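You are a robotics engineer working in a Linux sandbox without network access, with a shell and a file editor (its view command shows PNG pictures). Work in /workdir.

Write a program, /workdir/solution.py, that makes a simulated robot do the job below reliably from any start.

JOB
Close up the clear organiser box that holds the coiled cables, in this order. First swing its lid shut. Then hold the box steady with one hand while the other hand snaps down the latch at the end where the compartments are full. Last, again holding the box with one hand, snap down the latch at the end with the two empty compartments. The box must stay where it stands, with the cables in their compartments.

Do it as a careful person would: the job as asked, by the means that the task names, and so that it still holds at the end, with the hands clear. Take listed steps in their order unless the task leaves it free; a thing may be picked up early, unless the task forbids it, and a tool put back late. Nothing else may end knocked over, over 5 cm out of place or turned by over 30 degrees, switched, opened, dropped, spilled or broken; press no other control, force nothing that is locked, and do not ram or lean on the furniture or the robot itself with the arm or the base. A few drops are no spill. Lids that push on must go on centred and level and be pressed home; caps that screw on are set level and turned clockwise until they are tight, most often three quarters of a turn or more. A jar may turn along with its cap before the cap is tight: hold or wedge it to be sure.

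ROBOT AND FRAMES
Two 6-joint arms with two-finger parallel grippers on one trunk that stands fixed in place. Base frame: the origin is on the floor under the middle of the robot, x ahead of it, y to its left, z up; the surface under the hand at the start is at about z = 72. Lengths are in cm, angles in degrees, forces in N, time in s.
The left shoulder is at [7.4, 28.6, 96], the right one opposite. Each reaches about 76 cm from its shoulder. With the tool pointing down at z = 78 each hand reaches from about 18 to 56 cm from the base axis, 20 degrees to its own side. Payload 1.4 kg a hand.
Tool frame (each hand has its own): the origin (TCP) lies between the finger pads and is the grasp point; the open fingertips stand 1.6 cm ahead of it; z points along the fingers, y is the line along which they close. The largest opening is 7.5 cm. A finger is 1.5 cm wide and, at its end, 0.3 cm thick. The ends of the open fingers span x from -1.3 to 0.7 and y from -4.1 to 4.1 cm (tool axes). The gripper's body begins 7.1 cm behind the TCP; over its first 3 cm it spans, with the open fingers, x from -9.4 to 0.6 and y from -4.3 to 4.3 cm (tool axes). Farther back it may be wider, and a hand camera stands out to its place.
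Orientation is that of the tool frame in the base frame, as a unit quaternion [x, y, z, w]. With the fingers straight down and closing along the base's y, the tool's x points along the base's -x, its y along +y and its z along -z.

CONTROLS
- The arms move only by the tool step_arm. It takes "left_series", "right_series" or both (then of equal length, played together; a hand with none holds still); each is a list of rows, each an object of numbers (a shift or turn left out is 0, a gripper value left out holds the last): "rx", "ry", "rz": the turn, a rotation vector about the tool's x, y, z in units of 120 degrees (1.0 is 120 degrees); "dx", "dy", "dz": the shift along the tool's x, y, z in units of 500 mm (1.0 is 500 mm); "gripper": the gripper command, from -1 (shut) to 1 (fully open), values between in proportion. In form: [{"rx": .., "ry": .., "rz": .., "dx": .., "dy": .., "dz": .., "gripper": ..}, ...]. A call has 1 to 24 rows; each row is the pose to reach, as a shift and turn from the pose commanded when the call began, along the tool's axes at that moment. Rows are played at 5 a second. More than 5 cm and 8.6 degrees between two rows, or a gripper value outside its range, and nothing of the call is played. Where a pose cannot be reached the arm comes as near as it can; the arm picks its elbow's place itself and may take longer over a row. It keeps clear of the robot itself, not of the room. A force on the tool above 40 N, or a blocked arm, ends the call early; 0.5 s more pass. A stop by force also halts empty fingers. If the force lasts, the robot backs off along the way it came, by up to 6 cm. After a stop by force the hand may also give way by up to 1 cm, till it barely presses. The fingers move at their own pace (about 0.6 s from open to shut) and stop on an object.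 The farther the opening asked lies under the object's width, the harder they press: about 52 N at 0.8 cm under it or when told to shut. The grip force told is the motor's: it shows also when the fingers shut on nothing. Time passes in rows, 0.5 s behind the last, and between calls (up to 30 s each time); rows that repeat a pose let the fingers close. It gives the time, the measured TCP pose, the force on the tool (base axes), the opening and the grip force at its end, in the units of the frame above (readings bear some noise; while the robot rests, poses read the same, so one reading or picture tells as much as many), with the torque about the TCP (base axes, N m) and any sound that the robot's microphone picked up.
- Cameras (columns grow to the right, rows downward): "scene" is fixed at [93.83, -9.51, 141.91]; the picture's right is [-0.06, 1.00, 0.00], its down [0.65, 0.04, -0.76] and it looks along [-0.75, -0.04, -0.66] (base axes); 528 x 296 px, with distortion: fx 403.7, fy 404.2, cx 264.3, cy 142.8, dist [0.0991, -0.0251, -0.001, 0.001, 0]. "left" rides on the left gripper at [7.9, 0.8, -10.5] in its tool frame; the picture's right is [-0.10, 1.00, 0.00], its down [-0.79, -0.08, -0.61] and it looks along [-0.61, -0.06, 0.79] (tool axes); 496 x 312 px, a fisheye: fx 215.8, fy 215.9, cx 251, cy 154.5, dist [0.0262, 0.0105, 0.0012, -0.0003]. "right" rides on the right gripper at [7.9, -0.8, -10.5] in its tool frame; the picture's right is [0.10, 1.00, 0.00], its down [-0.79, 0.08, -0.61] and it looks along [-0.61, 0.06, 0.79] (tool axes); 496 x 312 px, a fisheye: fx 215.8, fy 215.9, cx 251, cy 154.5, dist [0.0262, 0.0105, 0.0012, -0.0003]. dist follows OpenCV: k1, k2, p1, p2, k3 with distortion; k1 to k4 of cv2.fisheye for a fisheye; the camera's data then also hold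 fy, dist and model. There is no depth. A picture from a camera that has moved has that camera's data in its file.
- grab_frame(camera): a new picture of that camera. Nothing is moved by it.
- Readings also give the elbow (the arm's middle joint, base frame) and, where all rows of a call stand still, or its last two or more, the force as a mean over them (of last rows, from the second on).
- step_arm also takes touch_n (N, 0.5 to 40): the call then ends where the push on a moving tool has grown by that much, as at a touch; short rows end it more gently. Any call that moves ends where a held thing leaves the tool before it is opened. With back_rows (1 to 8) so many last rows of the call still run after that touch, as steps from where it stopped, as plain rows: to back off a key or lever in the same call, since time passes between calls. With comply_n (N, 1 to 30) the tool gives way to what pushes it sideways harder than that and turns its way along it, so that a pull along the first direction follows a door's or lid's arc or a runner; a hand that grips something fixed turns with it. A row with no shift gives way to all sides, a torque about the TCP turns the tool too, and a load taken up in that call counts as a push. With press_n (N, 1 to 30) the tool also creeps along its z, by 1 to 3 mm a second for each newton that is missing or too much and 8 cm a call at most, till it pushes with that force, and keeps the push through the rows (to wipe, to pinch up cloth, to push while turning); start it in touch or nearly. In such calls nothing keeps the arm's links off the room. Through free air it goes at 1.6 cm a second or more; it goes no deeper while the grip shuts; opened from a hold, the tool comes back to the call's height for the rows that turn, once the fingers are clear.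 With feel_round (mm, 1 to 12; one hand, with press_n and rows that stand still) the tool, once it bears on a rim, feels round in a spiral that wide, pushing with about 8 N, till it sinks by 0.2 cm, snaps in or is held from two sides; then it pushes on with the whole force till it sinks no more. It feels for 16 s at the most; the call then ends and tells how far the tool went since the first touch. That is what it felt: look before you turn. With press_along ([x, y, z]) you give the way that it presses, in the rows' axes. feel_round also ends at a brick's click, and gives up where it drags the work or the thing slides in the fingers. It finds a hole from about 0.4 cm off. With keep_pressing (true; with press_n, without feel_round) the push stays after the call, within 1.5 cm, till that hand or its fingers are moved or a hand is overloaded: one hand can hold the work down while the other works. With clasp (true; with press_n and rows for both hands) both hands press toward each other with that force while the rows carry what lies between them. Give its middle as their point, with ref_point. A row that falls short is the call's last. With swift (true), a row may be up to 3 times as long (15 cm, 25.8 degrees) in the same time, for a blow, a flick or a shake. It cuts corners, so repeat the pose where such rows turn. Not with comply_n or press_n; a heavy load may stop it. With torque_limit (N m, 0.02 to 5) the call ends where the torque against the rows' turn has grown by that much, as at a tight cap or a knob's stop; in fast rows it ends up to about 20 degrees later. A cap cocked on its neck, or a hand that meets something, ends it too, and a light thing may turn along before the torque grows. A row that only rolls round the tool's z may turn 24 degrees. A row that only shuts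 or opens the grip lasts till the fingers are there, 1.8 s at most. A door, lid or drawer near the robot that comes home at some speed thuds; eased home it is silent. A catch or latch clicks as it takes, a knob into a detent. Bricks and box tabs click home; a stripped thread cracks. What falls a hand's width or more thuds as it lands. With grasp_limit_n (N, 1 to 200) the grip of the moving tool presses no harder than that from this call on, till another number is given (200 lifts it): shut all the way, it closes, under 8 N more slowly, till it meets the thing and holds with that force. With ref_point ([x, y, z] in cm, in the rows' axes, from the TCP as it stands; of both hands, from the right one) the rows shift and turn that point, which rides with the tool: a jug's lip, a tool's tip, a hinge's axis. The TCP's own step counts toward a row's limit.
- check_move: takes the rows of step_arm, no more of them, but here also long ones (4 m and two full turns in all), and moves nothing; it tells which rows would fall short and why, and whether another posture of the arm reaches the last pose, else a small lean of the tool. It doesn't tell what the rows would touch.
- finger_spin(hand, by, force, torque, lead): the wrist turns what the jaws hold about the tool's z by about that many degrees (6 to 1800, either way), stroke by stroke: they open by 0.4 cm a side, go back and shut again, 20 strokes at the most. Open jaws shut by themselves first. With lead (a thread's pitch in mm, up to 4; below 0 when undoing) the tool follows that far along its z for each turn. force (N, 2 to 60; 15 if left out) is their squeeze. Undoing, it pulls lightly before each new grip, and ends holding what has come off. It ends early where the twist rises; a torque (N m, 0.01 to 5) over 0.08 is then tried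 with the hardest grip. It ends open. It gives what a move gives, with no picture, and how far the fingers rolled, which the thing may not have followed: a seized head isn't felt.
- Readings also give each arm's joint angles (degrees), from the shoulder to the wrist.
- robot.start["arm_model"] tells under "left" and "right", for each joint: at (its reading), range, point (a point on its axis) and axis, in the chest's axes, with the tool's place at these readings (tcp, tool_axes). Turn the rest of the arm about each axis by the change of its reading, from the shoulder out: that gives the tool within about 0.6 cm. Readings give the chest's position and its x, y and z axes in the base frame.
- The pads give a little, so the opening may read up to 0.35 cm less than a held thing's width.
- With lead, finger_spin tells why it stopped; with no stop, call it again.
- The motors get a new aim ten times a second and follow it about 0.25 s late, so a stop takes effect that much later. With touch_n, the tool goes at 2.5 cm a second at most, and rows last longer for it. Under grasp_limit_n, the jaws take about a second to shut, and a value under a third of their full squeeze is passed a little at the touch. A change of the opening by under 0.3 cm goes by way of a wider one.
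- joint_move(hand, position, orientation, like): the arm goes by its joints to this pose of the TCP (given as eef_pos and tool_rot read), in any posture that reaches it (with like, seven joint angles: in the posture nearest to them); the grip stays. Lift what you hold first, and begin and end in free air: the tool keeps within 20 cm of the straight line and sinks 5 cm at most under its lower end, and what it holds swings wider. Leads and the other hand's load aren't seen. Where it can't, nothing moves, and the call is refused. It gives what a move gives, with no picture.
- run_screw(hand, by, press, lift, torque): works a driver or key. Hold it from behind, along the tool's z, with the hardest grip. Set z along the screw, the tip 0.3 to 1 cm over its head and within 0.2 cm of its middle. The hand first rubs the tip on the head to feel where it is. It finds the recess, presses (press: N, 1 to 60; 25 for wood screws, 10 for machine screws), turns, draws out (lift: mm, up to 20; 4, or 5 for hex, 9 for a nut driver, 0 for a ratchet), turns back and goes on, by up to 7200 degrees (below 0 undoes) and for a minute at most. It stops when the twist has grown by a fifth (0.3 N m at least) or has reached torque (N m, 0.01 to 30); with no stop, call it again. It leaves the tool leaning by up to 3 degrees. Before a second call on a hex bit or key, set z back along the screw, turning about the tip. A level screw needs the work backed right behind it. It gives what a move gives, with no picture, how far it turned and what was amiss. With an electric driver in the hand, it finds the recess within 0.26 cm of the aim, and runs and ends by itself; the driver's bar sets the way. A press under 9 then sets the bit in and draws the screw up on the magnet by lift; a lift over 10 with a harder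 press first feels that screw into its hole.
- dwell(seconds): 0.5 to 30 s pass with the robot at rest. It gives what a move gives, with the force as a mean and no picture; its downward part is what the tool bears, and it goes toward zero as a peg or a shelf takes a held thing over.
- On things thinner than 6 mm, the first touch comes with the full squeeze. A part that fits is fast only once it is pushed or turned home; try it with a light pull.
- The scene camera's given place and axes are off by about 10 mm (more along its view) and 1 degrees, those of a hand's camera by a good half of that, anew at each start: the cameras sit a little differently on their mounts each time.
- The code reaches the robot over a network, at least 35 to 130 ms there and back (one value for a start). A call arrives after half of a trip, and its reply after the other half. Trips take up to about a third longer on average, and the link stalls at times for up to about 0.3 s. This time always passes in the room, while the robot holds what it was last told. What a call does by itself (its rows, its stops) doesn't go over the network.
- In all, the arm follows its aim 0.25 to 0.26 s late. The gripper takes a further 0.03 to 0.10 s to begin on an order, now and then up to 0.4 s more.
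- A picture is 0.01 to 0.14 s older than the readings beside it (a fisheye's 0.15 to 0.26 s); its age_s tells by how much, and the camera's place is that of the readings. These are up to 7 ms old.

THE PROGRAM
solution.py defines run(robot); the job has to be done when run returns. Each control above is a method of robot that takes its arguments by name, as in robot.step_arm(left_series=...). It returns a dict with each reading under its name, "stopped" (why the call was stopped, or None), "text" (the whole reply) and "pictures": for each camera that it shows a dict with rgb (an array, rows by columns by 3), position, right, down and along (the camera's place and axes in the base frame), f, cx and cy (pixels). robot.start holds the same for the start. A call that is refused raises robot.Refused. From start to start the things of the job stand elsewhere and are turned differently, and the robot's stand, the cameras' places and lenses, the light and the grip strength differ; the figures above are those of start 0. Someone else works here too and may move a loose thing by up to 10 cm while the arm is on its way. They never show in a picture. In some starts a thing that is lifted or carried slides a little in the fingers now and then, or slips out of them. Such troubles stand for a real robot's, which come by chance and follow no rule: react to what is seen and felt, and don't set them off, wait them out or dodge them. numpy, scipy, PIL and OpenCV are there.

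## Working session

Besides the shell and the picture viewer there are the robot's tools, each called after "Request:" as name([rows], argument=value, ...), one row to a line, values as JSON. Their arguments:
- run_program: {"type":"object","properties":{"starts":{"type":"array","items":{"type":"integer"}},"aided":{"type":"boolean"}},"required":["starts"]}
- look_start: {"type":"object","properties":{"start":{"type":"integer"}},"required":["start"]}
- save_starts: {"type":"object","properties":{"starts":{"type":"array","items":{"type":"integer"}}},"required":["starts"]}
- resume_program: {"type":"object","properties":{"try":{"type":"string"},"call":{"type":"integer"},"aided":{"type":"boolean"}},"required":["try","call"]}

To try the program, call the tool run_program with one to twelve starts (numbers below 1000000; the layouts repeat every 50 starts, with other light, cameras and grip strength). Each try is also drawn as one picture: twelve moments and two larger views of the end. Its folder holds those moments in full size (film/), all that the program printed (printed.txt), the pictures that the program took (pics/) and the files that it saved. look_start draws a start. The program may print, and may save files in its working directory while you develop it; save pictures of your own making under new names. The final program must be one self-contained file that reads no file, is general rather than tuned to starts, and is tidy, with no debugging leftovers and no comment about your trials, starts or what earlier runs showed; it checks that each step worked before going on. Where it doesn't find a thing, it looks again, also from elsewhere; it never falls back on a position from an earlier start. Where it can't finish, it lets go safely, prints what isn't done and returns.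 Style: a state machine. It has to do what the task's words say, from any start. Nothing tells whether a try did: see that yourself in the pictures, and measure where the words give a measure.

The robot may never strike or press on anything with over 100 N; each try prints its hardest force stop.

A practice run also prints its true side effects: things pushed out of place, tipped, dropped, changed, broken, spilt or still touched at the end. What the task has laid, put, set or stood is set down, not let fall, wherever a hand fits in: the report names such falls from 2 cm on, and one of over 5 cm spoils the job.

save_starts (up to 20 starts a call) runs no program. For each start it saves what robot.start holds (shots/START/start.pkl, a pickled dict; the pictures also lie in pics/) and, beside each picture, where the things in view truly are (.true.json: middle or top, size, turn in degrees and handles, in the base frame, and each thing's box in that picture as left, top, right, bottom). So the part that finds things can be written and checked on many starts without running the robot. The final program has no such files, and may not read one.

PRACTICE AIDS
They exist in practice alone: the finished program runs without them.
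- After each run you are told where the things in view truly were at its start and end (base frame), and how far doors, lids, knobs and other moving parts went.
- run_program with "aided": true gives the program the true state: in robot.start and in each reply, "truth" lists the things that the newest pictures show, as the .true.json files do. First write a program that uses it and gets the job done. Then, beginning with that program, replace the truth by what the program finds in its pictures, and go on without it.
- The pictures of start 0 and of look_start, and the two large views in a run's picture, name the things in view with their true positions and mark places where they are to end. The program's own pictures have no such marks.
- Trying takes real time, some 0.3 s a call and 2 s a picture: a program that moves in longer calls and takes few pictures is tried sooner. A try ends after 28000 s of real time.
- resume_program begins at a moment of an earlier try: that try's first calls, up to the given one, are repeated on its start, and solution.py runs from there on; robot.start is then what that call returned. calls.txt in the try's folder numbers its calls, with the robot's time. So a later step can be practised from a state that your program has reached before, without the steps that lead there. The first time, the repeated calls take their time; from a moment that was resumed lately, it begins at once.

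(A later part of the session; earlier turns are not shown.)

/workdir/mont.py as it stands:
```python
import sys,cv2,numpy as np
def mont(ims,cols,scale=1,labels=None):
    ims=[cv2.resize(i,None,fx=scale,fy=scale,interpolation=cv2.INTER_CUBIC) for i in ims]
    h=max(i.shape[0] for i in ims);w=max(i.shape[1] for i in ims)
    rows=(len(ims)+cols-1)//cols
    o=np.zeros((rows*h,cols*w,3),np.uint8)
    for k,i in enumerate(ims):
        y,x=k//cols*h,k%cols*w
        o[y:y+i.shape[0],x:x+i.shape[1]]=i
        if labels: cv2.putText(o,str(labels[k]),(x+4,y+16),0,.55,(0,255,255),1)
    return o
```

View /workdir/runs/012_start19/film.png

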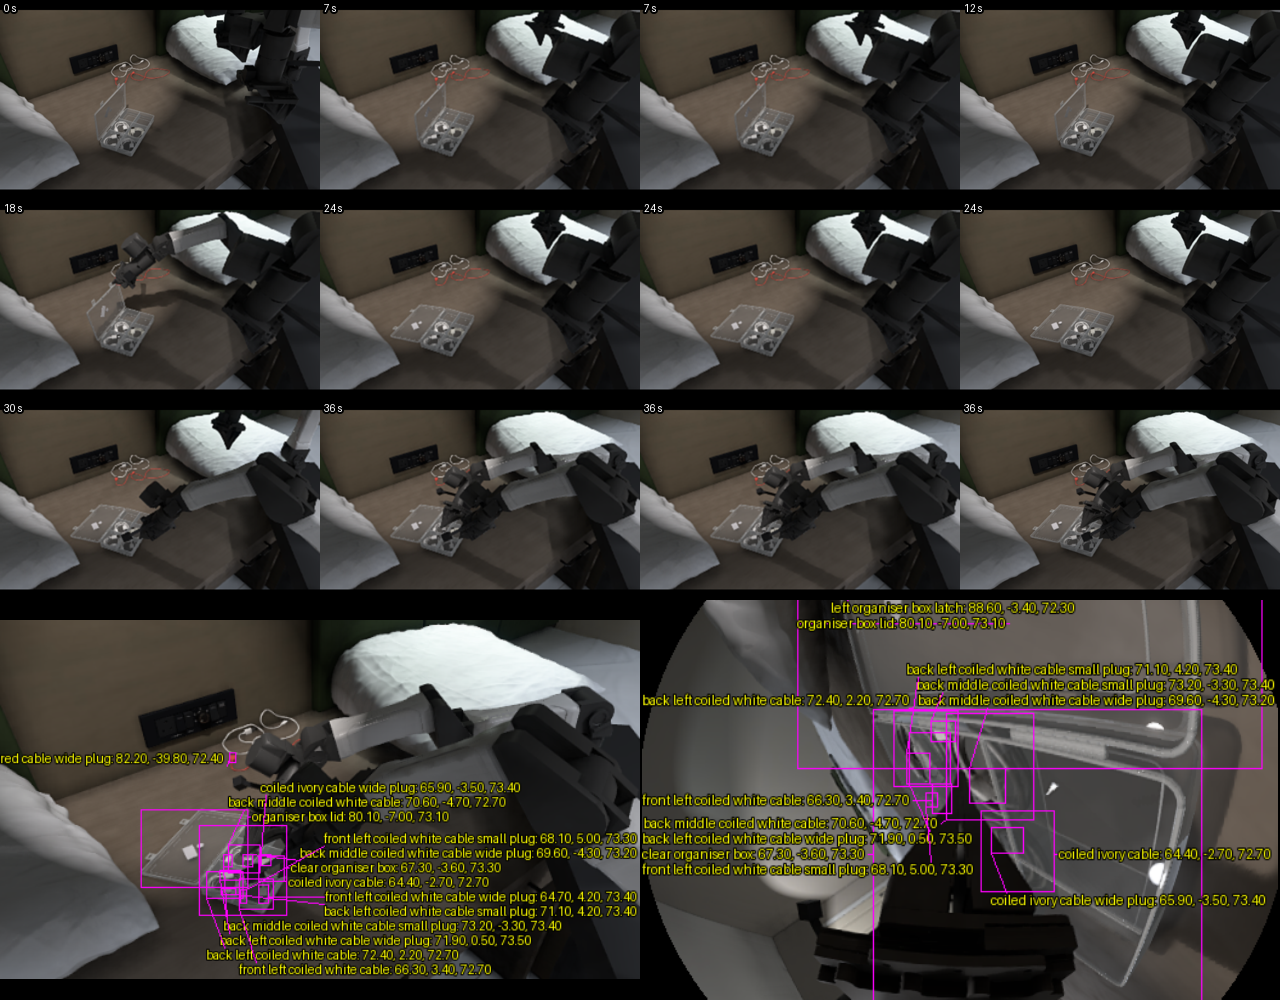

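```bash
cd /workdir; ls; ls src runs; cat src/a_base.py src/c_cam.py
```

```text
cam.py
devlib.py
ex1.py
ex2.py
ex3.py
ex4.py
ex5.py
ex6.py
ex7.py
fr.py
k0.py
kin.py
lay.py
mont.py
pics
plan_test.py
runs
shots
show.py
solution.py
src
start0
stiff.py
v
zoom.py
runs:
003_start0
004_start0
005_start0
006_start0
007_start4
008_start4
009_start4
010_start1
010_start12
011_start14
011_start3
012_start0
012_start15
012_start19
012_start32
012_start52
012_start7

src:
a_base.py
b_arm.py
c_cam.py
e_plan.py
x_collect.py
import cv2
import numpy as np
from scipy.spatial.distance import cdist
from scipy.spatial.transform import Rotation

SIDES = {"left": 1.0, "right": -1.0}
UP = np.array([0.0, 0.0, 1.0])
BENCH_Z = 72.0

# The box in its own frame (cm): origin on the bench under its middle, x from the latches
# to the hinge, y to the left, z up.
FRONT, BACK, END, RIM = -6.2, 6.6, 10.15, 2.7
HINGE = np.array([6.84, 0.0, 2.7])
LID_TOP = 3.45
LATCH_PIVOT = np.array([-6.36, 5.55, 3.07])
FLAP_LENGTH, FLAP_WIDTH = 1.55, 1.6

# The hand in its tool frame (cm): the shut fingertips, and balls (x, y, z, radius) round it.
TIP = np.array([0.1, 0.0, 1.6])
HAND_BALLS = np.array([
    [-1.5, 0, -2.5, 2.0], [-3.3, 0, -5.2, 3.4], [-1.5, 3, -8.5, 2.5], [-1.5, -3, -8.5, 2.5],
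    [-7, 3, -8.5, 2.5], [-7, -3, -8.5, 2.5], [-4.4, 0, -12.5, 3.8], [-4.4, 0, -17, 4.0],
    [8.3, 0, -11, 2.2], [3, 0, -13, 1.5]])
FINGER_EDGES = np.array([[0, 0.28, -1], [0, -0.28, -1], [-1, 0.1, -1], [-1, -0.1, -1]])

# The joints: spring rate (N m per radian) and the lag that friction leaves (radians).
STIFFNESS = np.array([80.0, 80.0, 80.0, 40.0, 10.0, 10.0])
FRICTION_LAG = np.radians([0.25, 0.65, 0.55, 0.45, 0.35, 0.3])


class Setback(Exception):
    """A step did not go as planned; the job looks again and repeats it."""


# ---------------------------------------------------------------------------- geometry

def turn(vector):
    """Rotation matrices for rotation vectors in radians, of any leading shape."""
    vector = np.asarray(vector, float)
    matrices = Rotation.from_rotvec(vector.reshape(-1, 3)).as_matrix()
    return matrices.reshape(vector.shape + (3,))


def about(axis, degrees):
    return turn(np.radians(degrees)[..., None] * np.eye(3)["xyz".index(axis)])


def rotation_vector(matrix):
    vectors = Rotation.from_matrix(matrix.reshape(-1, 3, 3)).as_rotvec()
    return vectors.reshape(matrix.shape[:-1])


def frame(rotation=np.eye(3), position=np.zeros(3)):
    shape = np.broadcast_shapes(np.shape(rotation)[:-2], np.shape(position)[:-1])
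    result = np.zeros(shape + (4, 4))
    result[..., :3, :3], result[..., :3, 3], result[..., 3, 3] = rotation, position, 1.0
    return result


def apply(pose, points):
    """Carries points (n, 3) or one point through poses (..., 4, 4)."""
    points = np.asarray(points, float)
    if points.ndim == 1:
        return pose[..., :3, :3] @ points + pose[..., :3, 3]
    return points @ np.swapaxes(pose[..., :3, :3], -1, -2) + pose[..., None, :3, 3]


def heading(pose):
    return np.degrees(np.arctan2(pose[..., 1, 0], pose[..., 0, 0]))


def grid(*axes):
    return [values.ravel() for values in np.meshgrid(*map(np.asarray, axes), indexing="ij")]


def tool_rotation(bearing, tilt, roll):
    """Fingers down, then leant outward along the bearing, then rolled about themselves."""
    return about("z", bearing) @ about("y", 180.0 - np.asarray(tilt)) @ about("z", roll)

HOLD_FORCE = 15.0
APPROACH = 6.0

# ---------------------------------------------------------------------------- pictures

def camera_pose(picture):
    axes = np.transpose([picture["right"], picture["down"], picture["along"]])
    return frame(Rotation.from_matrix(axes).as_matrix(), picture["position"])


def project(picture, points):
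    """Pixels of points given in the camera's axes."""
    x, y, z = np.moveaxis(points, -1, 0)
    k = picture["dist"]
    if picture["model"] == "fisheye":
        radius = np.hypot(x, y) + 1e-9
        angle = np.arctan2(radius, z)
        scale = angle * np.polyval([*k[::-1], 1.0], angle ** 2) / radius
    else:
        z = np.maximum(z, 1.0)
        scale = np.polyval([k[4], k[1], k[0], 1.0], np.minimum((x * x + y * y) / z ** 2, 1.0)) / z
    return np.stack([picture["f"] * x * scale + picture["cx"],
                     picture["fy"] * y * scale + picture["cy"]], -1)
```

```bash
cd /workdir; cat src/b_arm.py
```

```text
# -------------------------------------------------------------------------------- arms

class Arm:
    """One arm: its kinematics, its latest readings and the moves of its fingertip."""

    JOINTS = [0, 1, 3, 4, 5, 6]

    def __init__(self, robot, side):
        self.robot, self.side, self.sign = robot, side, SIDES[side]
        start = robot.start
        model = start["arm_model"][side]
        chest = frame(np.transpose(start["chest axes"]), start["chest position"])
        self.zero = np.radians(model["at"])[self.JOINTS]
        self.limits = np.radians(model["range"])[self.JOINTS].T
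        self.points = apply(chest, model["point"])[self.JOINTS]
        axes = np.array(model["axis"])[self.JOINTS] @ chest[:3, :3].T
        self.axes = axes / np.linalg.norm(axes, axis=1, keepdims=True)
        self.twists = np.zeros((6, 4, 4))
        self.twists[:, :3, :3] = np.cross(np.eye(3), self.axes[:, None])
        self.twists[:, :3, 3] = np.cross(self.points, self.axes)
        self.twists_squared = self.twists @ self.twists
        tool_axes = Rotation.from_matrix(np.transpose(model["tool_axes"])).as_matrix()
        self.zero_pose = chest @ frame(tool_axes, model["tcp"])
        self.read(start)
        self.aim = self.joints
        self.rotation = self.pose[:3, :3]
        camera = camera_pose(start["pictures"][side])
        self.mount = np.linalg.inv(self.pose) @ camera
        self.partner, self.clicks = None, 0

    def chain(self, joints):
        """The tool pose, and each joint's point and axis, for joint angles (..., 6)."""
        angles = (joints - self.zero)[..., None, None]
        links = np.eye(4) + np.sin(angles) * self.twists + (1 - np.cos(angles)) * self.twists_squared
        for i in range(1, 6):
            links[..., i, :, :] = links[..., i - 1, :, :] @ links[..., i, :, :]
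        points = (links[..., :3, :3] @ self.points[..., None])[..., 0] + links[..., :3, 3]
        axes = (links[..., :3, :3] @ self.axes[..., None])[..., 0]
        return links[..., 5, :, :] @ self.zero_pose, points, axes

    def solve(self, rotation, tip, seed):
        """Joint angles that put the fingertip there, and whether they do."""
        goal = frame(rotation, tip)
        joints = np.broadcast_to(seed, goal.shape[:-2] + (6,))
        for _ in range(40):
            pose, points, axes = self.chain(joints)
            here = apply(pose, TIP)
            twist = np.cross(pose[..., :3, :3], goal[..., :3, :3], axis=-2).sum(-1) / 2
            error = np.concatenate([goal[..., :3, 3] - here, 20 * twist], -1)
            miss = np.linalg.norm(error, axis=-1)
            if miss.max() < 0.005:
                break
            effect = np.concatenate([np.cross(axes, here[..., None, :] - points), 20 * axes], -1)
            normal = effect @ np.swapaxes(effect, -1, -2) + np.eye(6)
            step = np.linalg.solve(normal, effect @ error[..., None])[..., 0]
            step *= 0.4 / np.maximum(0.4, np.abs(step).max(-1, keepdims=True))
            joints = np.clip(joints + step, *self.limits)
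        return joints, miss < 0.05

    def seed(self, tip):
        """An elbow-up posture that points at the given place."""
        swing = (self.bearing(tip) - self.bearing(self.points[3])) * self.axes[0, 2]
        return np.r_[self.zero[0] + np.radians(swing), np.radians([30, 70, 60, 90, 0])]

    def bearing(self, point):
        return np.degrees(np.arctan2(*(point - self.points[0])[1::-1]))

    def balls(self, joints):
        """Centres and radii of balls that enclose the hand and the forearm."""
        pose, points, _ = self.chain(joints)
        elbow, wrist = points[..., 2:3, :], points[..., 3:4, :]
        forearm = wrist + (elbow - wrist) * np.linspace(0, 1, 5)[:, None]
        centres = np.concatenate([apply(pose, HAND_BALLS[:, :3]), points[..., 4:5, :], forearm], -2)
        return centres, np.r_[HAND_BALLS[:, 3], np.full(6, 4.8)]

    def deflection(self, joints, force):
        """How far the joints must be told beyond their place for the tip to exert that force."""
        pose, points, axes = self.chain(joints)
        levers = np.cross(axes, apply(pose, TIP)[..., None, :] - points) / 100
        return levers @ force / STIFFNESS

    def read(self, reply):
        side = self.side
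        rotation = Rotation.from_quat(reply[f"{side}_tool_rot"]).as_matrix()
        self.pose = frame(rotation, reply[f"{side}_eef_pos"])
        self.tip = apply(self.pose, TIP)
        self.force = np.array(reply[f"{side}_wrist_force"])
        self.opening = reply[f"{side}_gripper_width"]
        angles = np.radians(reply[f"{side}_joint angles"])[self.JOINTS]
        self.joints, _ = self.solve(rotation, self.tip, angles)

    def command(self, control, **arguments):
        """Runs a control and reads both arms. A move that falls short is a setback."""
        reply = getattr(self.robot, control)(**arguments)
        self.read(reply)
        self.partner.read(reply)
        self.clicks += reply["text"].count("click")
        if reply["stopped"]:
            self.aim, self.partner.aim = self.joints, self.partner.joints
            raise Setback(f"the {self.side} arm was stopped: {reply['stopped']}")
        if "out of reach" in reply["text"]:
            self.aim = self.joints
            raise Setback(f"the {self.side} arm fell short of a pose")

    def rows(self, path, **grip):
        """The rows that take the arm through these joint angles."""
        steps = np.linalg.inv(self.chain(self.aim)[0]) @ self.chain(np.array(path))[0]
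        turns = np.degrees(rotation_vector(steps[:, :3, :3])) / 120
        values = np.c_[turns, steps[:, :3, 3] / 50].tolist()
        self.aim = path[-1]
        names = ("rx", "ry", "rz", "dx", "dy", "dz")
        return {f"{self.side}_series": [dict(zip(names, row), **grip) for row in values]}

    def play(self, path, **grip):
        for first in range(0, len(path), 24):
            self.command("step_arm", **self.rows(path[first:first + 24], **grip))

    def set_fingers(self, value):
        self.play([self.aim] * 7, gripper=value)

    def travel(self, rotation, tip):
        """Swings through free air to a new posture."""
        joints, reachable = self.solve(rotation, tip, self.seed(tip))
        if not reachable:
            raise Setback(f"the {self.side} arm cannot reach its next posture")
        self.command("joint_move", hand=self.side, position=(tip - rotation @ TIP).tolist(),
                     orientation=Rotation.from_matrix(rotation).as_quat().tolist(),
                     like=np.insert(np.degrees(joints), 2, 0.0).tolist())
        self.aim, self.rotation = joints, rotation

    def glide(self, tip, stride=1.5):
        """Moves the fingertip along a straight line, leading each joint by its friction lag."""
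        count = int(np.ceil(np.linalg.norm(tip - self.tip) / stride + 1e-6))
        line = np.linspace(self.tip, tip, count + 1)[1:]
        path, reachable = self.solve(self.rotation, line, self.joints)
        if not reachable.all():
            raise Setback(f"the {self.side} arm cannot reach along its line")
        path = path + FRICTION_LAG * np.tanh((path[-1] - self.joints) / np.radians(0.2))
        self.play([*np.clip(path, *self.limits), np.clip(path[-1], *self.limits)])

    def place(self, tip, stride=1.5, tolerance=0.15):
        """Glides there and corrects what the readings show is missing. Gives the last miss."""
        extra = np.zeros(3)
        for _ in range(4):
            self.glide(tip + extra, stride)
            miss = tip - self.tip
            if np.linalg.norm(miss) < tolerance or np.linalg.norm(miss) > 1.0:
                break
            extra += 0.4 * miss
        return miss

    def loaded(self, tip, force):
        """The joint angles to command for the fingertip to exert a force (N) at that place."""
        joints, _ = self.solve(self.rotation, tip, self.joints)
        return np.clip(joints + self.deflection(joints, force), *self.limits)

    def press(self, tip, force):
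        """Changes the push at that place to the given force, a little with each call."""
        goal = self.loaded(tip, force)
        calls = int(np.abs(goal - self.aim).max() / np.radians(3.0)) + 1
        for step in np.linspace(self.aim, goal, calls + 1)[1:]:
            self.play([step, step])

    def exerted(self):
        """The fingertip's force as the joints' deflection shows it."""
        per_newton = np.transpose([self.deflection(self.joints, axis) for axis in np.eye(3)])
        return np.linalg.lstsq(per_newton / FRICTION_LAG[:, None],
                               (self.aim - self.joints) / FRICTION_LAG, rcond=None)[0]
```

```bash
cd /workdir; cat src/e_plan.py src/x_collect.py; cat plan_test.py show.py zoom.py
```

```text
# ---------------------------------------------------------------------------- postures

def postures(arm, box, spot, bearings, tilts, rolls):
    """Ways to put the fingertip on a spot of the box: tool rotations, joint angles and costs."""
    tip = apply(box, spot)
    bearing, tilt, roll = grid(bearings, tilts, rolls)
    rotation = tool_rotation(bearing, tilt, arm.sign * roll)
    joints, usable = arm.solve(rotation, tip, arm.seed(tip))
    raised, can_rise = arm.solve(rotation, tip + APPROACH * UP, joints)
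    slack = np.degrees(np.min([joints - arm.limits[0], arm.limits[1] - joints,
                               raised - arm.limits[0], arm.limits[1] - raised], 0))
    centres, radii = arm.balls(joints)
    lowest = (centres[:, 2:, 2] - radii[2:]).min(-1)
    usable &= can_rise & (slack.min(-1) > 4) & (lowest > BENCH_Z + min(spot[2] + 0.5, LID_TOP + 1))
    cost = (np.abs(tilt - 30) / 20 + np.abs(np.degrees(joints[:, 4]) - 90) / 60
            + np.maximum(0, 30 - slack[:, 2]) / 12)
    return rotation[usable], joints[usable], cost[usable]


def hidden_share(arm, box, rotation, tip):
    """How much of the box the hand's camera would miss with the fingertip at that spot."""
    tip = apply(box, tip)
    camera = frame(rotation, tip - rotation @ TIP) @ arm.mount
    outline = np.transpose(grid(np.linspace(FRONT, BACK, 3), np.linspace(-END, END, 5), [RIM]))
    return 1 - arm.sees(apply(np.linalg.inv(camera) @ box, outline)).mean(-1)


def plan_hook(arms, box, lid_edge):
    """Chooses the hand, its rotation and the spot behind the lid's top edge to pull from."""
    options = []
    for arm in arms:
        for across in (0.0, 8.2 * arm.sign):
            for offset, penalty in (([4.5, across, -2.5], 0.0), ([2.5, across, -1.6], 1.5)):
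                spot = lid_edge + offset
                bearings = arm.bearing(apply(box, spot)) + np.array([-15, 0, 15])
                rotations, joints, cost = postures(
                    arm, box, spot, bearings, np.arange(15, 61, 5), [0, 30, 45, 60, 75])
                centres, radii = arm.balls(joints)
                from_hinge = (centres - apply(box, HINGE)) @ box[:3, :3]
                room = (np.hypot(from_hinge[..., 0], from_hinge[..., 2]) - radii)[:, 2:].min(-1)
                cost = (cost + penalty + 0.06 * abs(across) + np.maximum(0, 15 - room) / 2
                        + 5 * hidden_share(arm, box, rotations, spot + APPROACH * UP))
                options += [(c, arm, r, spot) for c, r in zip(cost, rotations)]
    if not options:
        raise Setback("the back of the lid is out of reach")
    return min(options, key=lambda option: option[0])[1:]


def plan_latch(snapper, holder, box, end):
    """Chooses both hands' rotations and the holder's spot so that the hands keep apart."""
    spot = LATCH_PIVOT * [1, end, 1] + [-0.7, 0, -1.3]
    rotations, joints, cost = postures(
        snapper, box, spot, heading(box) + np.arange(-50, 51, 10), np.arange(20, 61, 5),
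        np.arange(30, 121, 15))
    in_box = box[:3, :3].T @ rotations
    edges = FINGER_EDGES @ np.swapaxes(in_box, 1, 2)
    tip_leads = (edges[..., 0].max(-1) < 0.0) & (edges[..., 2].min(-1) > 0.35)
    flatness = np.abs(in_box[:, 0, 1]) / np.linalg.norm(in_box[:, :2, 1], axis=1)
    cost = cost + 3 * (1 - flatness) + 5 * hidden_share(snapper, box, rotations, spot + 3 * UP)
    best = [i for i in np.argsort(cost) if tip_leads[i]][:100]
    if not best:
        raise Setback("the latch is out of reach")
    rotations, cost = rotations[best], cost[best]
    centres, radii = snapper.balls(joints[best])

    options = []
    for x, y, penalty in ((1.0, 3.0, 0.0), (3.2, 1.5, 0.4), (0.0, 0.0, 0.6), (1.0, -3.0, 2.0)):
        hold = np.array([x, y * end, LID_TOP])
        bearings = holder.bearing(apply(box, hold)) - holder.sign * np.array([0, 15, 30, 45])
        turns, resting, effort = postures(
            holder, box, hold, bearings, np.arange(15, 61, 5), [0, 35, 70])
        for rotation, posture, own_cost in zip(turns, resting, effort):
            loaded = posture + holder.deflection(posture, -HOLD_FORCE * UP)
            others = holder.balls(np.array([posture, loaded]))[0].reshape(-1, 3)
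            apart = cdist(centres.reshape(-1, 3), others).reshape(len(best), len(radii), -1)
            gap = (apart - radii[:, None] - np.tile(radii, 2)).min((1, 2))
            total = cost + own_cost + penalty + np.maximum(0, 6 - gap) / 1.5
            options += [(total[i], rotations[i], rotation, hold, gap[i]) for i in np.flatnonzero(gap > 1.5)]
    if not options:
        raise Setback("the two hands do not fit at the box")
    return min(options, key=lambda option: option[0])


import pickle
def sees(self,P):
    p=project(self.robot.start['pictures'][self.side],P);x,y=p[...,0],p[...,1]
    return (y>4)&(y<250)&(np.hypot(x-251,y-154)<235)&(y-122<np.abs(x-248)*1.5)
Arm.sees=sees
np.set_printoptions(precision=2,suppress=True,linewidth=200)
def run(robot):
    L,R=Arm(robot,'left'),Arm(robot,'right');L.partner,R.partner=R,L
    truth={};n=[0]
    def upd(rep):
        for t in rep.get('truth') or []: truth[t['name']]=t
    upd(robot.start)
    oc=Arm.command
    def command(self,control,**kw):
        real=getattr(robot,control)
        class P:
            start=robot.start
        def f(**k):
            rep=real(**k);upd(rep)
            ex=[l for l in rep['text'].split('\n') if not l.startswith(('left_','right_','chest','t:','right joints','left joints'))]
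            if ex or rep['stopped']: print('   ',control,self.side,rep['t'],rep['stopped'],ex)
            return rep
        setattr(P,control,staticmethod(f));self.robot=P
        return oc(self,control,**kw)
    Arm.command=command
    def tb():
        b=truth['clear organiser box'];return frame(about('z',b['yaw']+90.),[*b['centre'][:2],72])
    def st(tag,a=None):
        b=tb();print(tag,[truth.get(k,{}).get('now') for k in('organiser box lid','left organiser box latch','right organiser box latch')],b[:2,3],heading(b).round(),*([apply(np.linalg.inv(b),a.tip),'F',a.force@b[:3,:3]] if a else []))
    def snap(cam,tag):
        rep=robot.grab_frame(camera=cam);upd(rep)
        pickle.dump(dict(pic=rep['pictures'][cam],truth=dict(truth),cam=cam,tag=tag,pose={a.side:a.pose for a in(L,R)},joints={a.side:a.joints for a in(L,R)},opening={a.side:a.opening for a in(L,R)}),open(f'snap_{n[0]:03d}_{cam}_{tag}.pkl','wb'));n[0]+=1
    def park(a):
        tip=np.array([33,24*a.sign,100.])
        a.travel(tool_rotation(-35.*a.sign,20.,0.),tip)
    for a in(L,R):
        if a.tip[2]<97: a.glide(np.r_[a.tip[:2],99],3)
        park(a);print('park',a.tip,np.degrees(a.joints-a.aim))
    for a in(L,R):
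        a.set_fingers(1);snap(a.side,'open');a.set_fingers(-1);snap(a.side,'survey')
    snap('scene','survey');st('survey')
    box=tb()
    if truth['organiser box lid']['now']>40:
        a,rot,spot=plan_hook([L,R],box,np.array([6.5,0,15.9]))
        a.travel(rot,apply(box,spot+APPROACH*UP+[0,0,1]));a.place(apply(box,spot+APPROACH*UP));snap(a.side,'hook');st('hook',a)
        box=tb()
        print(a.place(apply(box,spot)));st('down',a)
        a.glide(apply(box,[4,*spot[1:]]),.6);st('pulled',a)
        a.glide(a.tip+5*UP,3);snap(a.side,'pulled');park(a)
    snap('scene','shut');snap('left','shut');snap('right','shut')
    for sn,ho,end in((L,R,1),(R,L,-1)):
        box=tb()
        c,r1,r2,hold,gap=plan_latch(sn,ho,box,end)
        P=lambda u,z:apply(box,[u,5.55*end,z])
        sn.travel(r1,P(-7.45,8));sn.place(P(-7.45,7.7));snap(sn.side,'approach');box=tb()
        ho.travel(r2,apply(box,hold+APPROACH*UP))
        print(ho.place(apply(box,hold+1.5*UP)));st('over',ho)
        ho.glide(apply(box,hold-.3*UP),.6);st('on',ho)
        ho.press(apply(box,hold),-6*UP);st('6',ho)
        rest=ho.tip
        ho.press(rest,-HOLD_FORCE*UP);st('held',ho)
        box=tb()
        print(sn.place(P(-7.45,4.8)));snap(sn.side,'hover');st('hover',sn)
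        c0=sn.clicks
        for u,z in((-7.5,3.2),(-7.5,2.2),(-7.45,1.2)):
            sn.glide(P(u,z),.6);st('stroke',sn)
        snap(sn.side,'down')
        line=(ho.tip-sn.tip)@box[:3,:3];ang=np.clip(np.arctan2(line[1],line[0]),-.35,.35)
        d=box[:3,:3]@[np.cos(ang),np.sin(ang),0]
        at=P(-7.1,1.2)
        for f in np.arange(1.5,16,1.5):
            g1=sn.loaded(at,d*f);g2=ho.loaded(rest,-HOLD_FORCE*UP-d*max(0,f-3.))
            sn.command('step_arm',**sn.rows([g1,g1]),**ho.rows([g2,g2]));st(f'push{f}',sn);print('      ex',sn.exerted()@box[:3,:3],ho.exerted()@box[:3,:3],ho.tip-rest)
            if truth[sn.side+' organiser box latch']['now']<5:break
        snap(sn.side,'push')
        g1=sn.loaded(at,0*d);g2=ho.loaded(rest,-HOLD_FORCE*UP)
        sn.command('step_arm',**sn.rows(list(np.linspace(sn.aim,g1,4)[1:])),**ho.rows(list(np.linspace(ho.aim,g2,4)[1:])))
        sn.glide(P(-8.8,1.5),3);sn.glide(P(-8.8,5.5));st('back',sn);snap(sn.side,'after')
        ho.press(rest,0*UP);ho.glide(ho.tip+APPROACH*UP);st('free',ho);park(ho)
        cam=apply(np.linalg.inv(box),(sn.pose@sn.mount)[:3,3]);print('camera',cam)
        sn.glide(sn.tip+box[:3,0]*(-6.5-cam[0])+UP);snap(sn.side,'check')
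        park(sn)
    snap('scene','end')
import pickle,json,sys,time,types
for f in('a_base','c_cam','b_arm','e_plan'): exec(open(f'src/{f}.py').read())
np.set_printoptions(precision=1,suppress=True,linewidth=200)
def sees(self,P):
    p=project(self.robot.start['pictures'][self.side],P);x,y=p[...,0],p[...,1]
    return (y>4)&(y<250)&(np.hypot(x-251,y-154)<235)&(y-122<np.abs(x-248)*1.5)
Arm.sees=sees
def truebox(s):
    T={}
    for c in ['scene','left','right']:
        for t in json.load(open(f'shots/{s}/pics/000_{c}.true.json'))['things']: T.setdefault(t['name'],t)
    b=T['clear organiser box'];return frame(about('z',b['yaw']+90.),[*b['centre'][:2],72]),T['organiser box lid']['now']
def desc(R,box):
    z=R[:,2];b=np.degrees(np.arctan2(z[1],z[0]));t=np.degrees(np.arccos(-z[2]));r=np.degrees(rotation_vector(tool_rotation(b,t,0.).T@R)[2])
    return f'b{b-heading(box):4.0f} t{t:3.0f} r{r:4.0f}'
if __name__=='__main__':
  for s in map(int,sys.argv[1:]):
    st=pickle.load(open(f'shots/{s}/start.pkl','rb'));R=types.SimpleNamespace(start=st)
    L,Rr=Arm(R,'left'),Arm(R,'right');box,_=truebox(s);t0=time.time()
    a,r,spot=plan_hook([L,Rr],box,np.array([6.5,0,15.9]));o=f'{s} {box[:2,3]} {heading(box):.0f} hook {a.side} {desc(r,box)} {spot}'
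    for sn,ho,e in((L,Rr,1),(Rr,L,-1)):
        c,r1,r2,hold,gap=plan_latch(sn,ho,box,e);o+=f' | {c:.1f} {desc(r1,box)} / {desc(r2,box)} {hold[:2]} gap {gap:.1f}'
    print(o,round(time.time()-t0,1))
import sys,glob,pickle
from mont import *
run=sys.argv[1];sel=sys.argv[2].split(',') if len(sys.argv)>2 and sys.argv[2]!='all' else None
cols=int(sys.argv[3]) if len(sys.argv)>3 else 3;sc=float(sys.argv[4]) if len(sys.argv)>4 else 1
fs=sorted(glob.glob(f'runs/{run}*/**/snap_*.pkl',recursive=True))
if sel: fs=[f for f in fs if str(int(f.split('snap_')[1][:3])) in sel]
ims=[(255*(pickle.load(open(f,'rb'))['pic']['rgb'][:,:,::-1]/255.)**.75).astype(np.uint8) for f in fs]
cv2.imwrite('v/a.png',mont(ims,cols,sc,[f.split('/')[1][:3]+' '+f.split('snap_')[1][:-4] for f in fs]))
import sys,glob,pickle
from mont import *
# zoom.py run:idx:x:y ... (centre), half size, scale
ims=[];lab=[]
H=int(sys.argv[1]);sc=float(sys.argv[2]);cols=int(sys.argv[3])
for a in sys.argv[4:]:
    run,i,x,y=a.split(':');x=int(x);y=int(y)
    f=glob.glob(f'runs/{run}/snap_{int(i):03d}*.pkl')[0]
    im=pickle.load(open(f,'rb'))['pic']['rgb'][:,:,::-1]
    im=cv2.copyMakeBorder(im,H,H,H,H,0)[y:y+2*H,x:x+2*H].astype(float)
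    im=(255*np.clip(im/np.percentile(im,99.5),0,1)**.9).astype(np.uint8)
    ims.append(im);lab.append(run[-7:]+f.split('snap')[1][:-4])
cv2.imwrite('v/a.png',mont(ims,cols,sc,lab))
```

```bash
cd /workdir; cat runs/012_start52/printed.txt | cut -c1-260 | head -70; echo ------; cat runs/012_start0/printed.txt | cut -c1-260 | head -120; ls runs/012_start0; tail -30 runs/012_start52/calls.txt | cut -c1-300
```

```text
park [33.09 24.01 99.98] [ 0.41  0.51 -0.46  0.27  0.76  0.3 ]
park [ 33.18 -24.01  99.98] [ 0.28  0.6  -0.53  0.14  0.62  0.32]
survey [86.3, None, None] [58.4  3.4] -15.0
hook [86.3, None, 88.0] [58.4  3.4] -15.0 [11.05 -8.16 19.4 ] F [-1.31 -1.28 -1.2 ]
[-0.74 -0.11 -0.9 ]
down [89.2, None, 82.9] [58.4  3.5] -15.0 [11.71 -8.   14.3 ] F [5.   2.99 3.1 ]
    step_arm right 24.5 None ['heard: thud']
pulled [-0.0, None, 86.9] [58.5  3.6] -14.0 [ 3.68 -8.54 13.04] F [4.63 3.73 0.1 ]
[0.01 0.07 0.02]
over [-0.0, 88.0, 86.9] [58.5  3.6] -14.0 [3.21 1.43 4.93] F [-3.79 -3.01 -0.4 ]
on [-0.0, 88.0, 86.9] [58.5  3.6] -14.0 [3.36 1.62 3.55] F [-2.01 -1.43  2.  ]
6 [-0.0, 88.0, 86.9] [58.5  3.6] -14.0 [3.65 1.65 3.37] F [-3.52 -2.42  4.8 ]
    step_arm right 43.0 stopped in row 2 (right hand): the arm was blocked; the commanded pose is now the measured one ['stops so far: 1', 'stopped in row 2 (right hand): the arm was blocked; the commanded pose is now the measured one']
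Traceback (most recent call last):
  File "solution.py", line 418, in run
    ho.press(rest,-HOLD_FORCE*UP);st('held',ho)
    ~~~~~~~~^^^^^^^^^^^^^^^^^^^^^
  File "solution.py", line 266, in press
    self.play([step, step])
    ~~~~~~~~~^^^^^^^^^^^^^^
  File "solution.py", line 220, in play
    self.command("step_arm", **self.rows(path[first:first + 24], **grip))
    ~~~~~~~~~~~~^^^^^^^^^^^^^^^^^^^^^^^^^^^^^^^^^^^^^^^^^^^^^^^^^^^^^^^^^
  File "solution.py", line 381, in command
    return oc(self,control,**kw)
  File "solution.py", line 204, in command
    raise Setback(f"the {self.side} arm was stopped: {reply['stopped']}")
<run_path>.Setback: the right arm was stopped: stopped in row 2 (right hand): the arm was blocked; the commanded pose is now the measured one
------
park [ 33.14  23.97 100.01] [ 0.35  0.34 -0.33 -0.01  0.6   0.3 ]
park [ 33.16 -24.14 100.1 ] [-0.19  0.48 -0.69  0.37  0.28  0.17]
survey [86.3, None, None] [ 46.9 -15.1] -15.0
hook [86.3, None, 88.0] [ 46.9 -15.1] -15.0 [11.05 -0.07 19.43] F [ 0.51 -1.52  2.8 ]
[0.12 0.03 0.04]
down [86.3, None, 88.0] [ 46.9 -15.1] -15.0 [10.89 -0.06 13.36] F [ 0.03 -0.51  1.6 ]
    step_arm right 19.7 None ['heard: thud']
pulled [-0.0, None, 88.0] [ 46.9 -15.1] -15.0 [ 3.93 -0.02 13.23] F [ 3.75  3.39 -3.3 ]
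[ 0.03  0.1  -0.04]
over [-0.0, 88.0, 88.0] [ 46.9 -15.1] -15.0 [3.2  1.39 4.99] F [-3.71 -1.61  2.4 ]
on [-0.0, 88.0, 88.0] [ 47.  -15.1] -15.0 [2.99 1.4  3.95] F [-0.46 -1.37  6.6 ]
6 [-0.0, 88.0, 88.0] [ 47.  -15.1] -15.0 [3.02 1.32 3.85] F [-0.35 -0.61  8.6 ]
held [-0.0, 88.0, 88.0] [ 47.  -15.1] -15.0 [3.02 1.18 3.64] F [ 0.86 -0.49 16.5 ]
[ 0.03 -0.03  0.01]
hover [-0.0, 88.0, 88.0] [ 47.  -15.1] -15.0 [-7.49  5.57  4.79] F [ 1.28 -1.31 -0.5 ]
stroke [-0.0, 72.3, 88.0] [ 47.  -15.1] -15.0 [-7.61  5.57  3.28] F [-2.83  2.45  2.1 ]
stroke [-0.0, 31.1, 88.0] [ 47.1 -15.1] -15.0 [-7.51  5.57  2.33] F [-2.53  1.7   3.3 ]
    step_arm left 42.7 None ['heard: click']
stroke [-0.0, 16.0, 88.0] [ 47.1 -15.1] -15.0 [-7.48  5.46  1.24] F [-1.97  1.96  2.7 ]
push1.5 [-0.0, 16.0, 88.0] [ 47.1 -15.1] -15.0 [-7.13  5.44  1.44] F [-2.25 -0.09  0.9 ]
      ex [ 2.65 -0.98 -1.37] [ -0.72  -0.49 -13.52] [ 0.01 -0.11 -0.21]
push3.0 [-0.0, 15.9, 88.0] [ 47.1 -15.1] -15.0 [-7.09  5.45  1.48] F [-2.74 -0.22 -0.6 ]
      ex [ 3.81 -1.42 -1.13] [ -0.69  -0.48 -13.54] [ 0.01 -0.1  -0.2 ]
push4.5 [-0.0, 15.6, 88.0] [ 47.1 -15. ] -15.0 [-7.05  5.35  1.51] F [-2.91  1.19 -0.9 ]
      ex [ 5.09 -1.88 -0.8 ] [ -2.25  -0.39 -13.17] [-0.04  0.04 -0.2 ]
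push6.0 [-0.0, 14.9, 88.0] [ 47.1 -15. ] -15.0 [-7.    5.37  1.51] F [-5.1   1.64 -0.8 ]
      ex [ 5.71 -2.11  0.06] [ -3.43   0.2  -13.2 ] [-0.09  0.11 -0.2 ]
push7.5 [-0.0, 14.7, 88.0] [ 47.1 -15. ] -15.0 [-6.95  5.38  1.53] F [-4.47  2.01 -0.6 ]
      ex [ 6.08 -2.19  0.68] [ -5.22   0.16 -12.81] [-0.08  0.2  -0.19]
push9.0 [-0.0, 14.5, 88.0] [ 47.1 -15. ] -15.0 [-6.93  5.39  1.55] F [-4.77  1.21 -1.7 ]
      ex [ 8.21 -3.08  0.16] [ -6.32   0.87 -12.82] [-0.12  0.24 -0.21]
push10.5 [-0.0, 14.1, 88.0] [ 47.1 -15. ] -15.0 [-6.89  5.41  1.57] F [-5.56  1.82 -2.3 ]
      ex [ 9.88 -3.8   0.21] [ -7.43   1.46 -13.07] [-0.23  0.28 -0.24]
push12.0 [-0.0, 13.2, 88.0] [ 47.2 -15. ] -15.0 [-6.92  5.45  1.6 ] F [-7.31  3.32 -3.1 ]
      ex [11.51 -4.58  0.43] [ -8.45   2.05 -13.4 ] [-0.28  0.39 -0.26]
    step_arm left 52.0 None ['heard: click']
push13.5 [-0.0, -0.0, 88.0] [ 47.2 -14.4] -15.0 [-6.48  5.26  1.67] F [-5.29  3.14 -3.7 ]
      ex [11.69 -5.2   1.66] [-10.38   0.9  -12.32] [-0.29  0.94 -0.23]
back [-0.0, 0.0, 87.9] [ 47.2 -14.4] -15.0 [-9.09  5.01  5.16] F [ 0.65 -1.27 -2.  ]
free [-0.0, 0.0, 87.9] [ 47.2 -14.4] -15.0 [ 3.05  1.01 10.05] F [ 2.4   1.47 -3.4 ]
camera [-11.25  16.13  14.95]
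[-0.01 -0.04 -0.  ]
over [-0.0, 0.0, 87.9] [ 47.2 -14.4] -15.0 [ 3.2  -1.46  4.95] F [-0.9  -0.14  1.2 ]
on [-0.0, 0.0, 87.9] [ 47.3 -14.5] -15.0 [ 3.4  -1.67  4.2 ] F [-0.84  0.81  2.9 ]
6 [-0.0, 0.0, 87.9] [ 47.5 -14.7] -15.0 [ 3.28 -1.58  4.01] F [-7.04  3.08  7.6 ]
held [-0.0, 0.0, 87.9] [ 48.  -15.2] -15.0 [ 3.18 -1.6   3.76] F [-6.92  4.57 16.1 ]
[ 0.02 -0.02  0.01]
hover [-0.0, 0.0, 87.9] [ 48.  -15.3] -15.0 [-7.5  -5.44  4.79] F [-0.42 -0.73  3.  ]
stroke [-0.0, 0.0, 63.3] [ 48.  -15.3] -15.0 [-7.72 -5.55  3.1 ] F [0.16 0.56 2.5 ]
    step_arm right 82.7 None ['heard: click']
stroke [-0.0, 0.0, 16.0] [ 48.  -15.3] -15.0 [-7.66 -5.59  2.08] F [-1.85 -1.22  2.1 ]
stroke [-0.0, 0.0, 16.0] [ 48.1 -15.3] -15.0 [-7.72 -5.54  1.06] F [-0.67 -1.73  2.3 ]
push1.5 [-0.0, 0.0, 15.6] [ 48.1 -15.3] -15.0 [-7.48 -5.54  1.17] F [-2.04  0.28 -0.5 ]
      ex [ 5.35  2.2  -5.19] [ -7.7    5.77 -10.04] [ 0.5  -0.59 -0.26]
push3.0 [-0.0, 0.0, 15.6] [ 48.1 -15.4] -15.0 [-7.38 -5.46  1.2 ] F [-2.75  0.61 -1.5 ]
      ex [ 4.61  1.88 -2.  ] [-8.11  6.06 -9.77] [ 0.53 -0.62 -0.27]
    step_arm right 87.6 stopped in row 2 (left hand): the arm was blocked (hand on something outside); the commanded pose is now the measured one ['stops so far: 1', 'stopped in row 2 (left hand): the arm was blocked (hand on something outside); the commanded 
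Traceback (most recent call last):
  File "solution.py", line 430, in run
    sn.command('step_arm',**sn.rows([g1,g1]),**ho.rows([g2,g2]));st(f'push{f}',sn);print('      ex',sn.exerted()@box[:3,:3],ho.exerted()@box[:3,:3],ho.tip-rest)
    ~~~~~~~~~~^^^^^^^^^^^^^^^^^^^^^^^^^^^^^^^^^^^^^^^^^^^^^^^^^^
  File "solution.py", line 381, in command
    return oc(self,control,**kw)
  File "solution.py", line 204, in command
    raise Setback(f"the {self.side} arm was stopped: {reply['stopped']}")
<run_path>.Setback: the right arm was stopped: stopped in row 2 (left hand): the arm was blocked (hand on something outside); the commanded pose is now the measured one
calls.txt
film
film.png
pics
printed.txt
snap_000_left_open.pkl
snap_001_left_survey.pkl
snap_002_right_open.pkl
snap_003_right_survey.pkl
snap_004_scene_survey.pkl
snap_005_right_hook.pkl
snap_006_right_pulled.pkl
snap_007_scene_shut.pkl
snap_008_left_shut.pkl
snap_009_right_shut.pkl
snap_010_left_approach.pkl
snap_011_left_hover.pkl
snap_012_left_down.pkl
snap_013_left_push.pkl
snap_014_left_after.pkl
snap_015_left_check.pkl
snap_016_right_approach.pkl
snap_017_right_hover.pkl
snap_018_right_down.pkl
solution.py
10 11.7 s grab_frame
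11 11.8 s grab_frame
12 13.9 s joint_move
13 15.1 s step_arm
14 16.1 s step_arm
15 17.1 s step_arm
16 18.2 s step_arm
17 18.2 s grab_frame
18 20.1 s step_arm
19 21.1 s step_arm
20 24.5 s step_arm
21 25.7 s step_arm
22 25.8 s grab_frame
23 27.1 s joint_move
24 27.2 s grab_frame
25 27.4 s grab_frame
26 27.5 s grab_frame
27 29.7 s joint_move
28 30.7 s step_arm
29 31.7 s step_arm
30 32.7 s step_arm
31 33.7 s step_arm
32 33.8 s grab_frame
33 35.4 s joint_move
34 37.0 s step_arm
35 38.1 s step_arm
36 39.5 s step_arm
37 40.5 s step_arm
38 41.5 s step_arm
39 43.0 s step_arm
```

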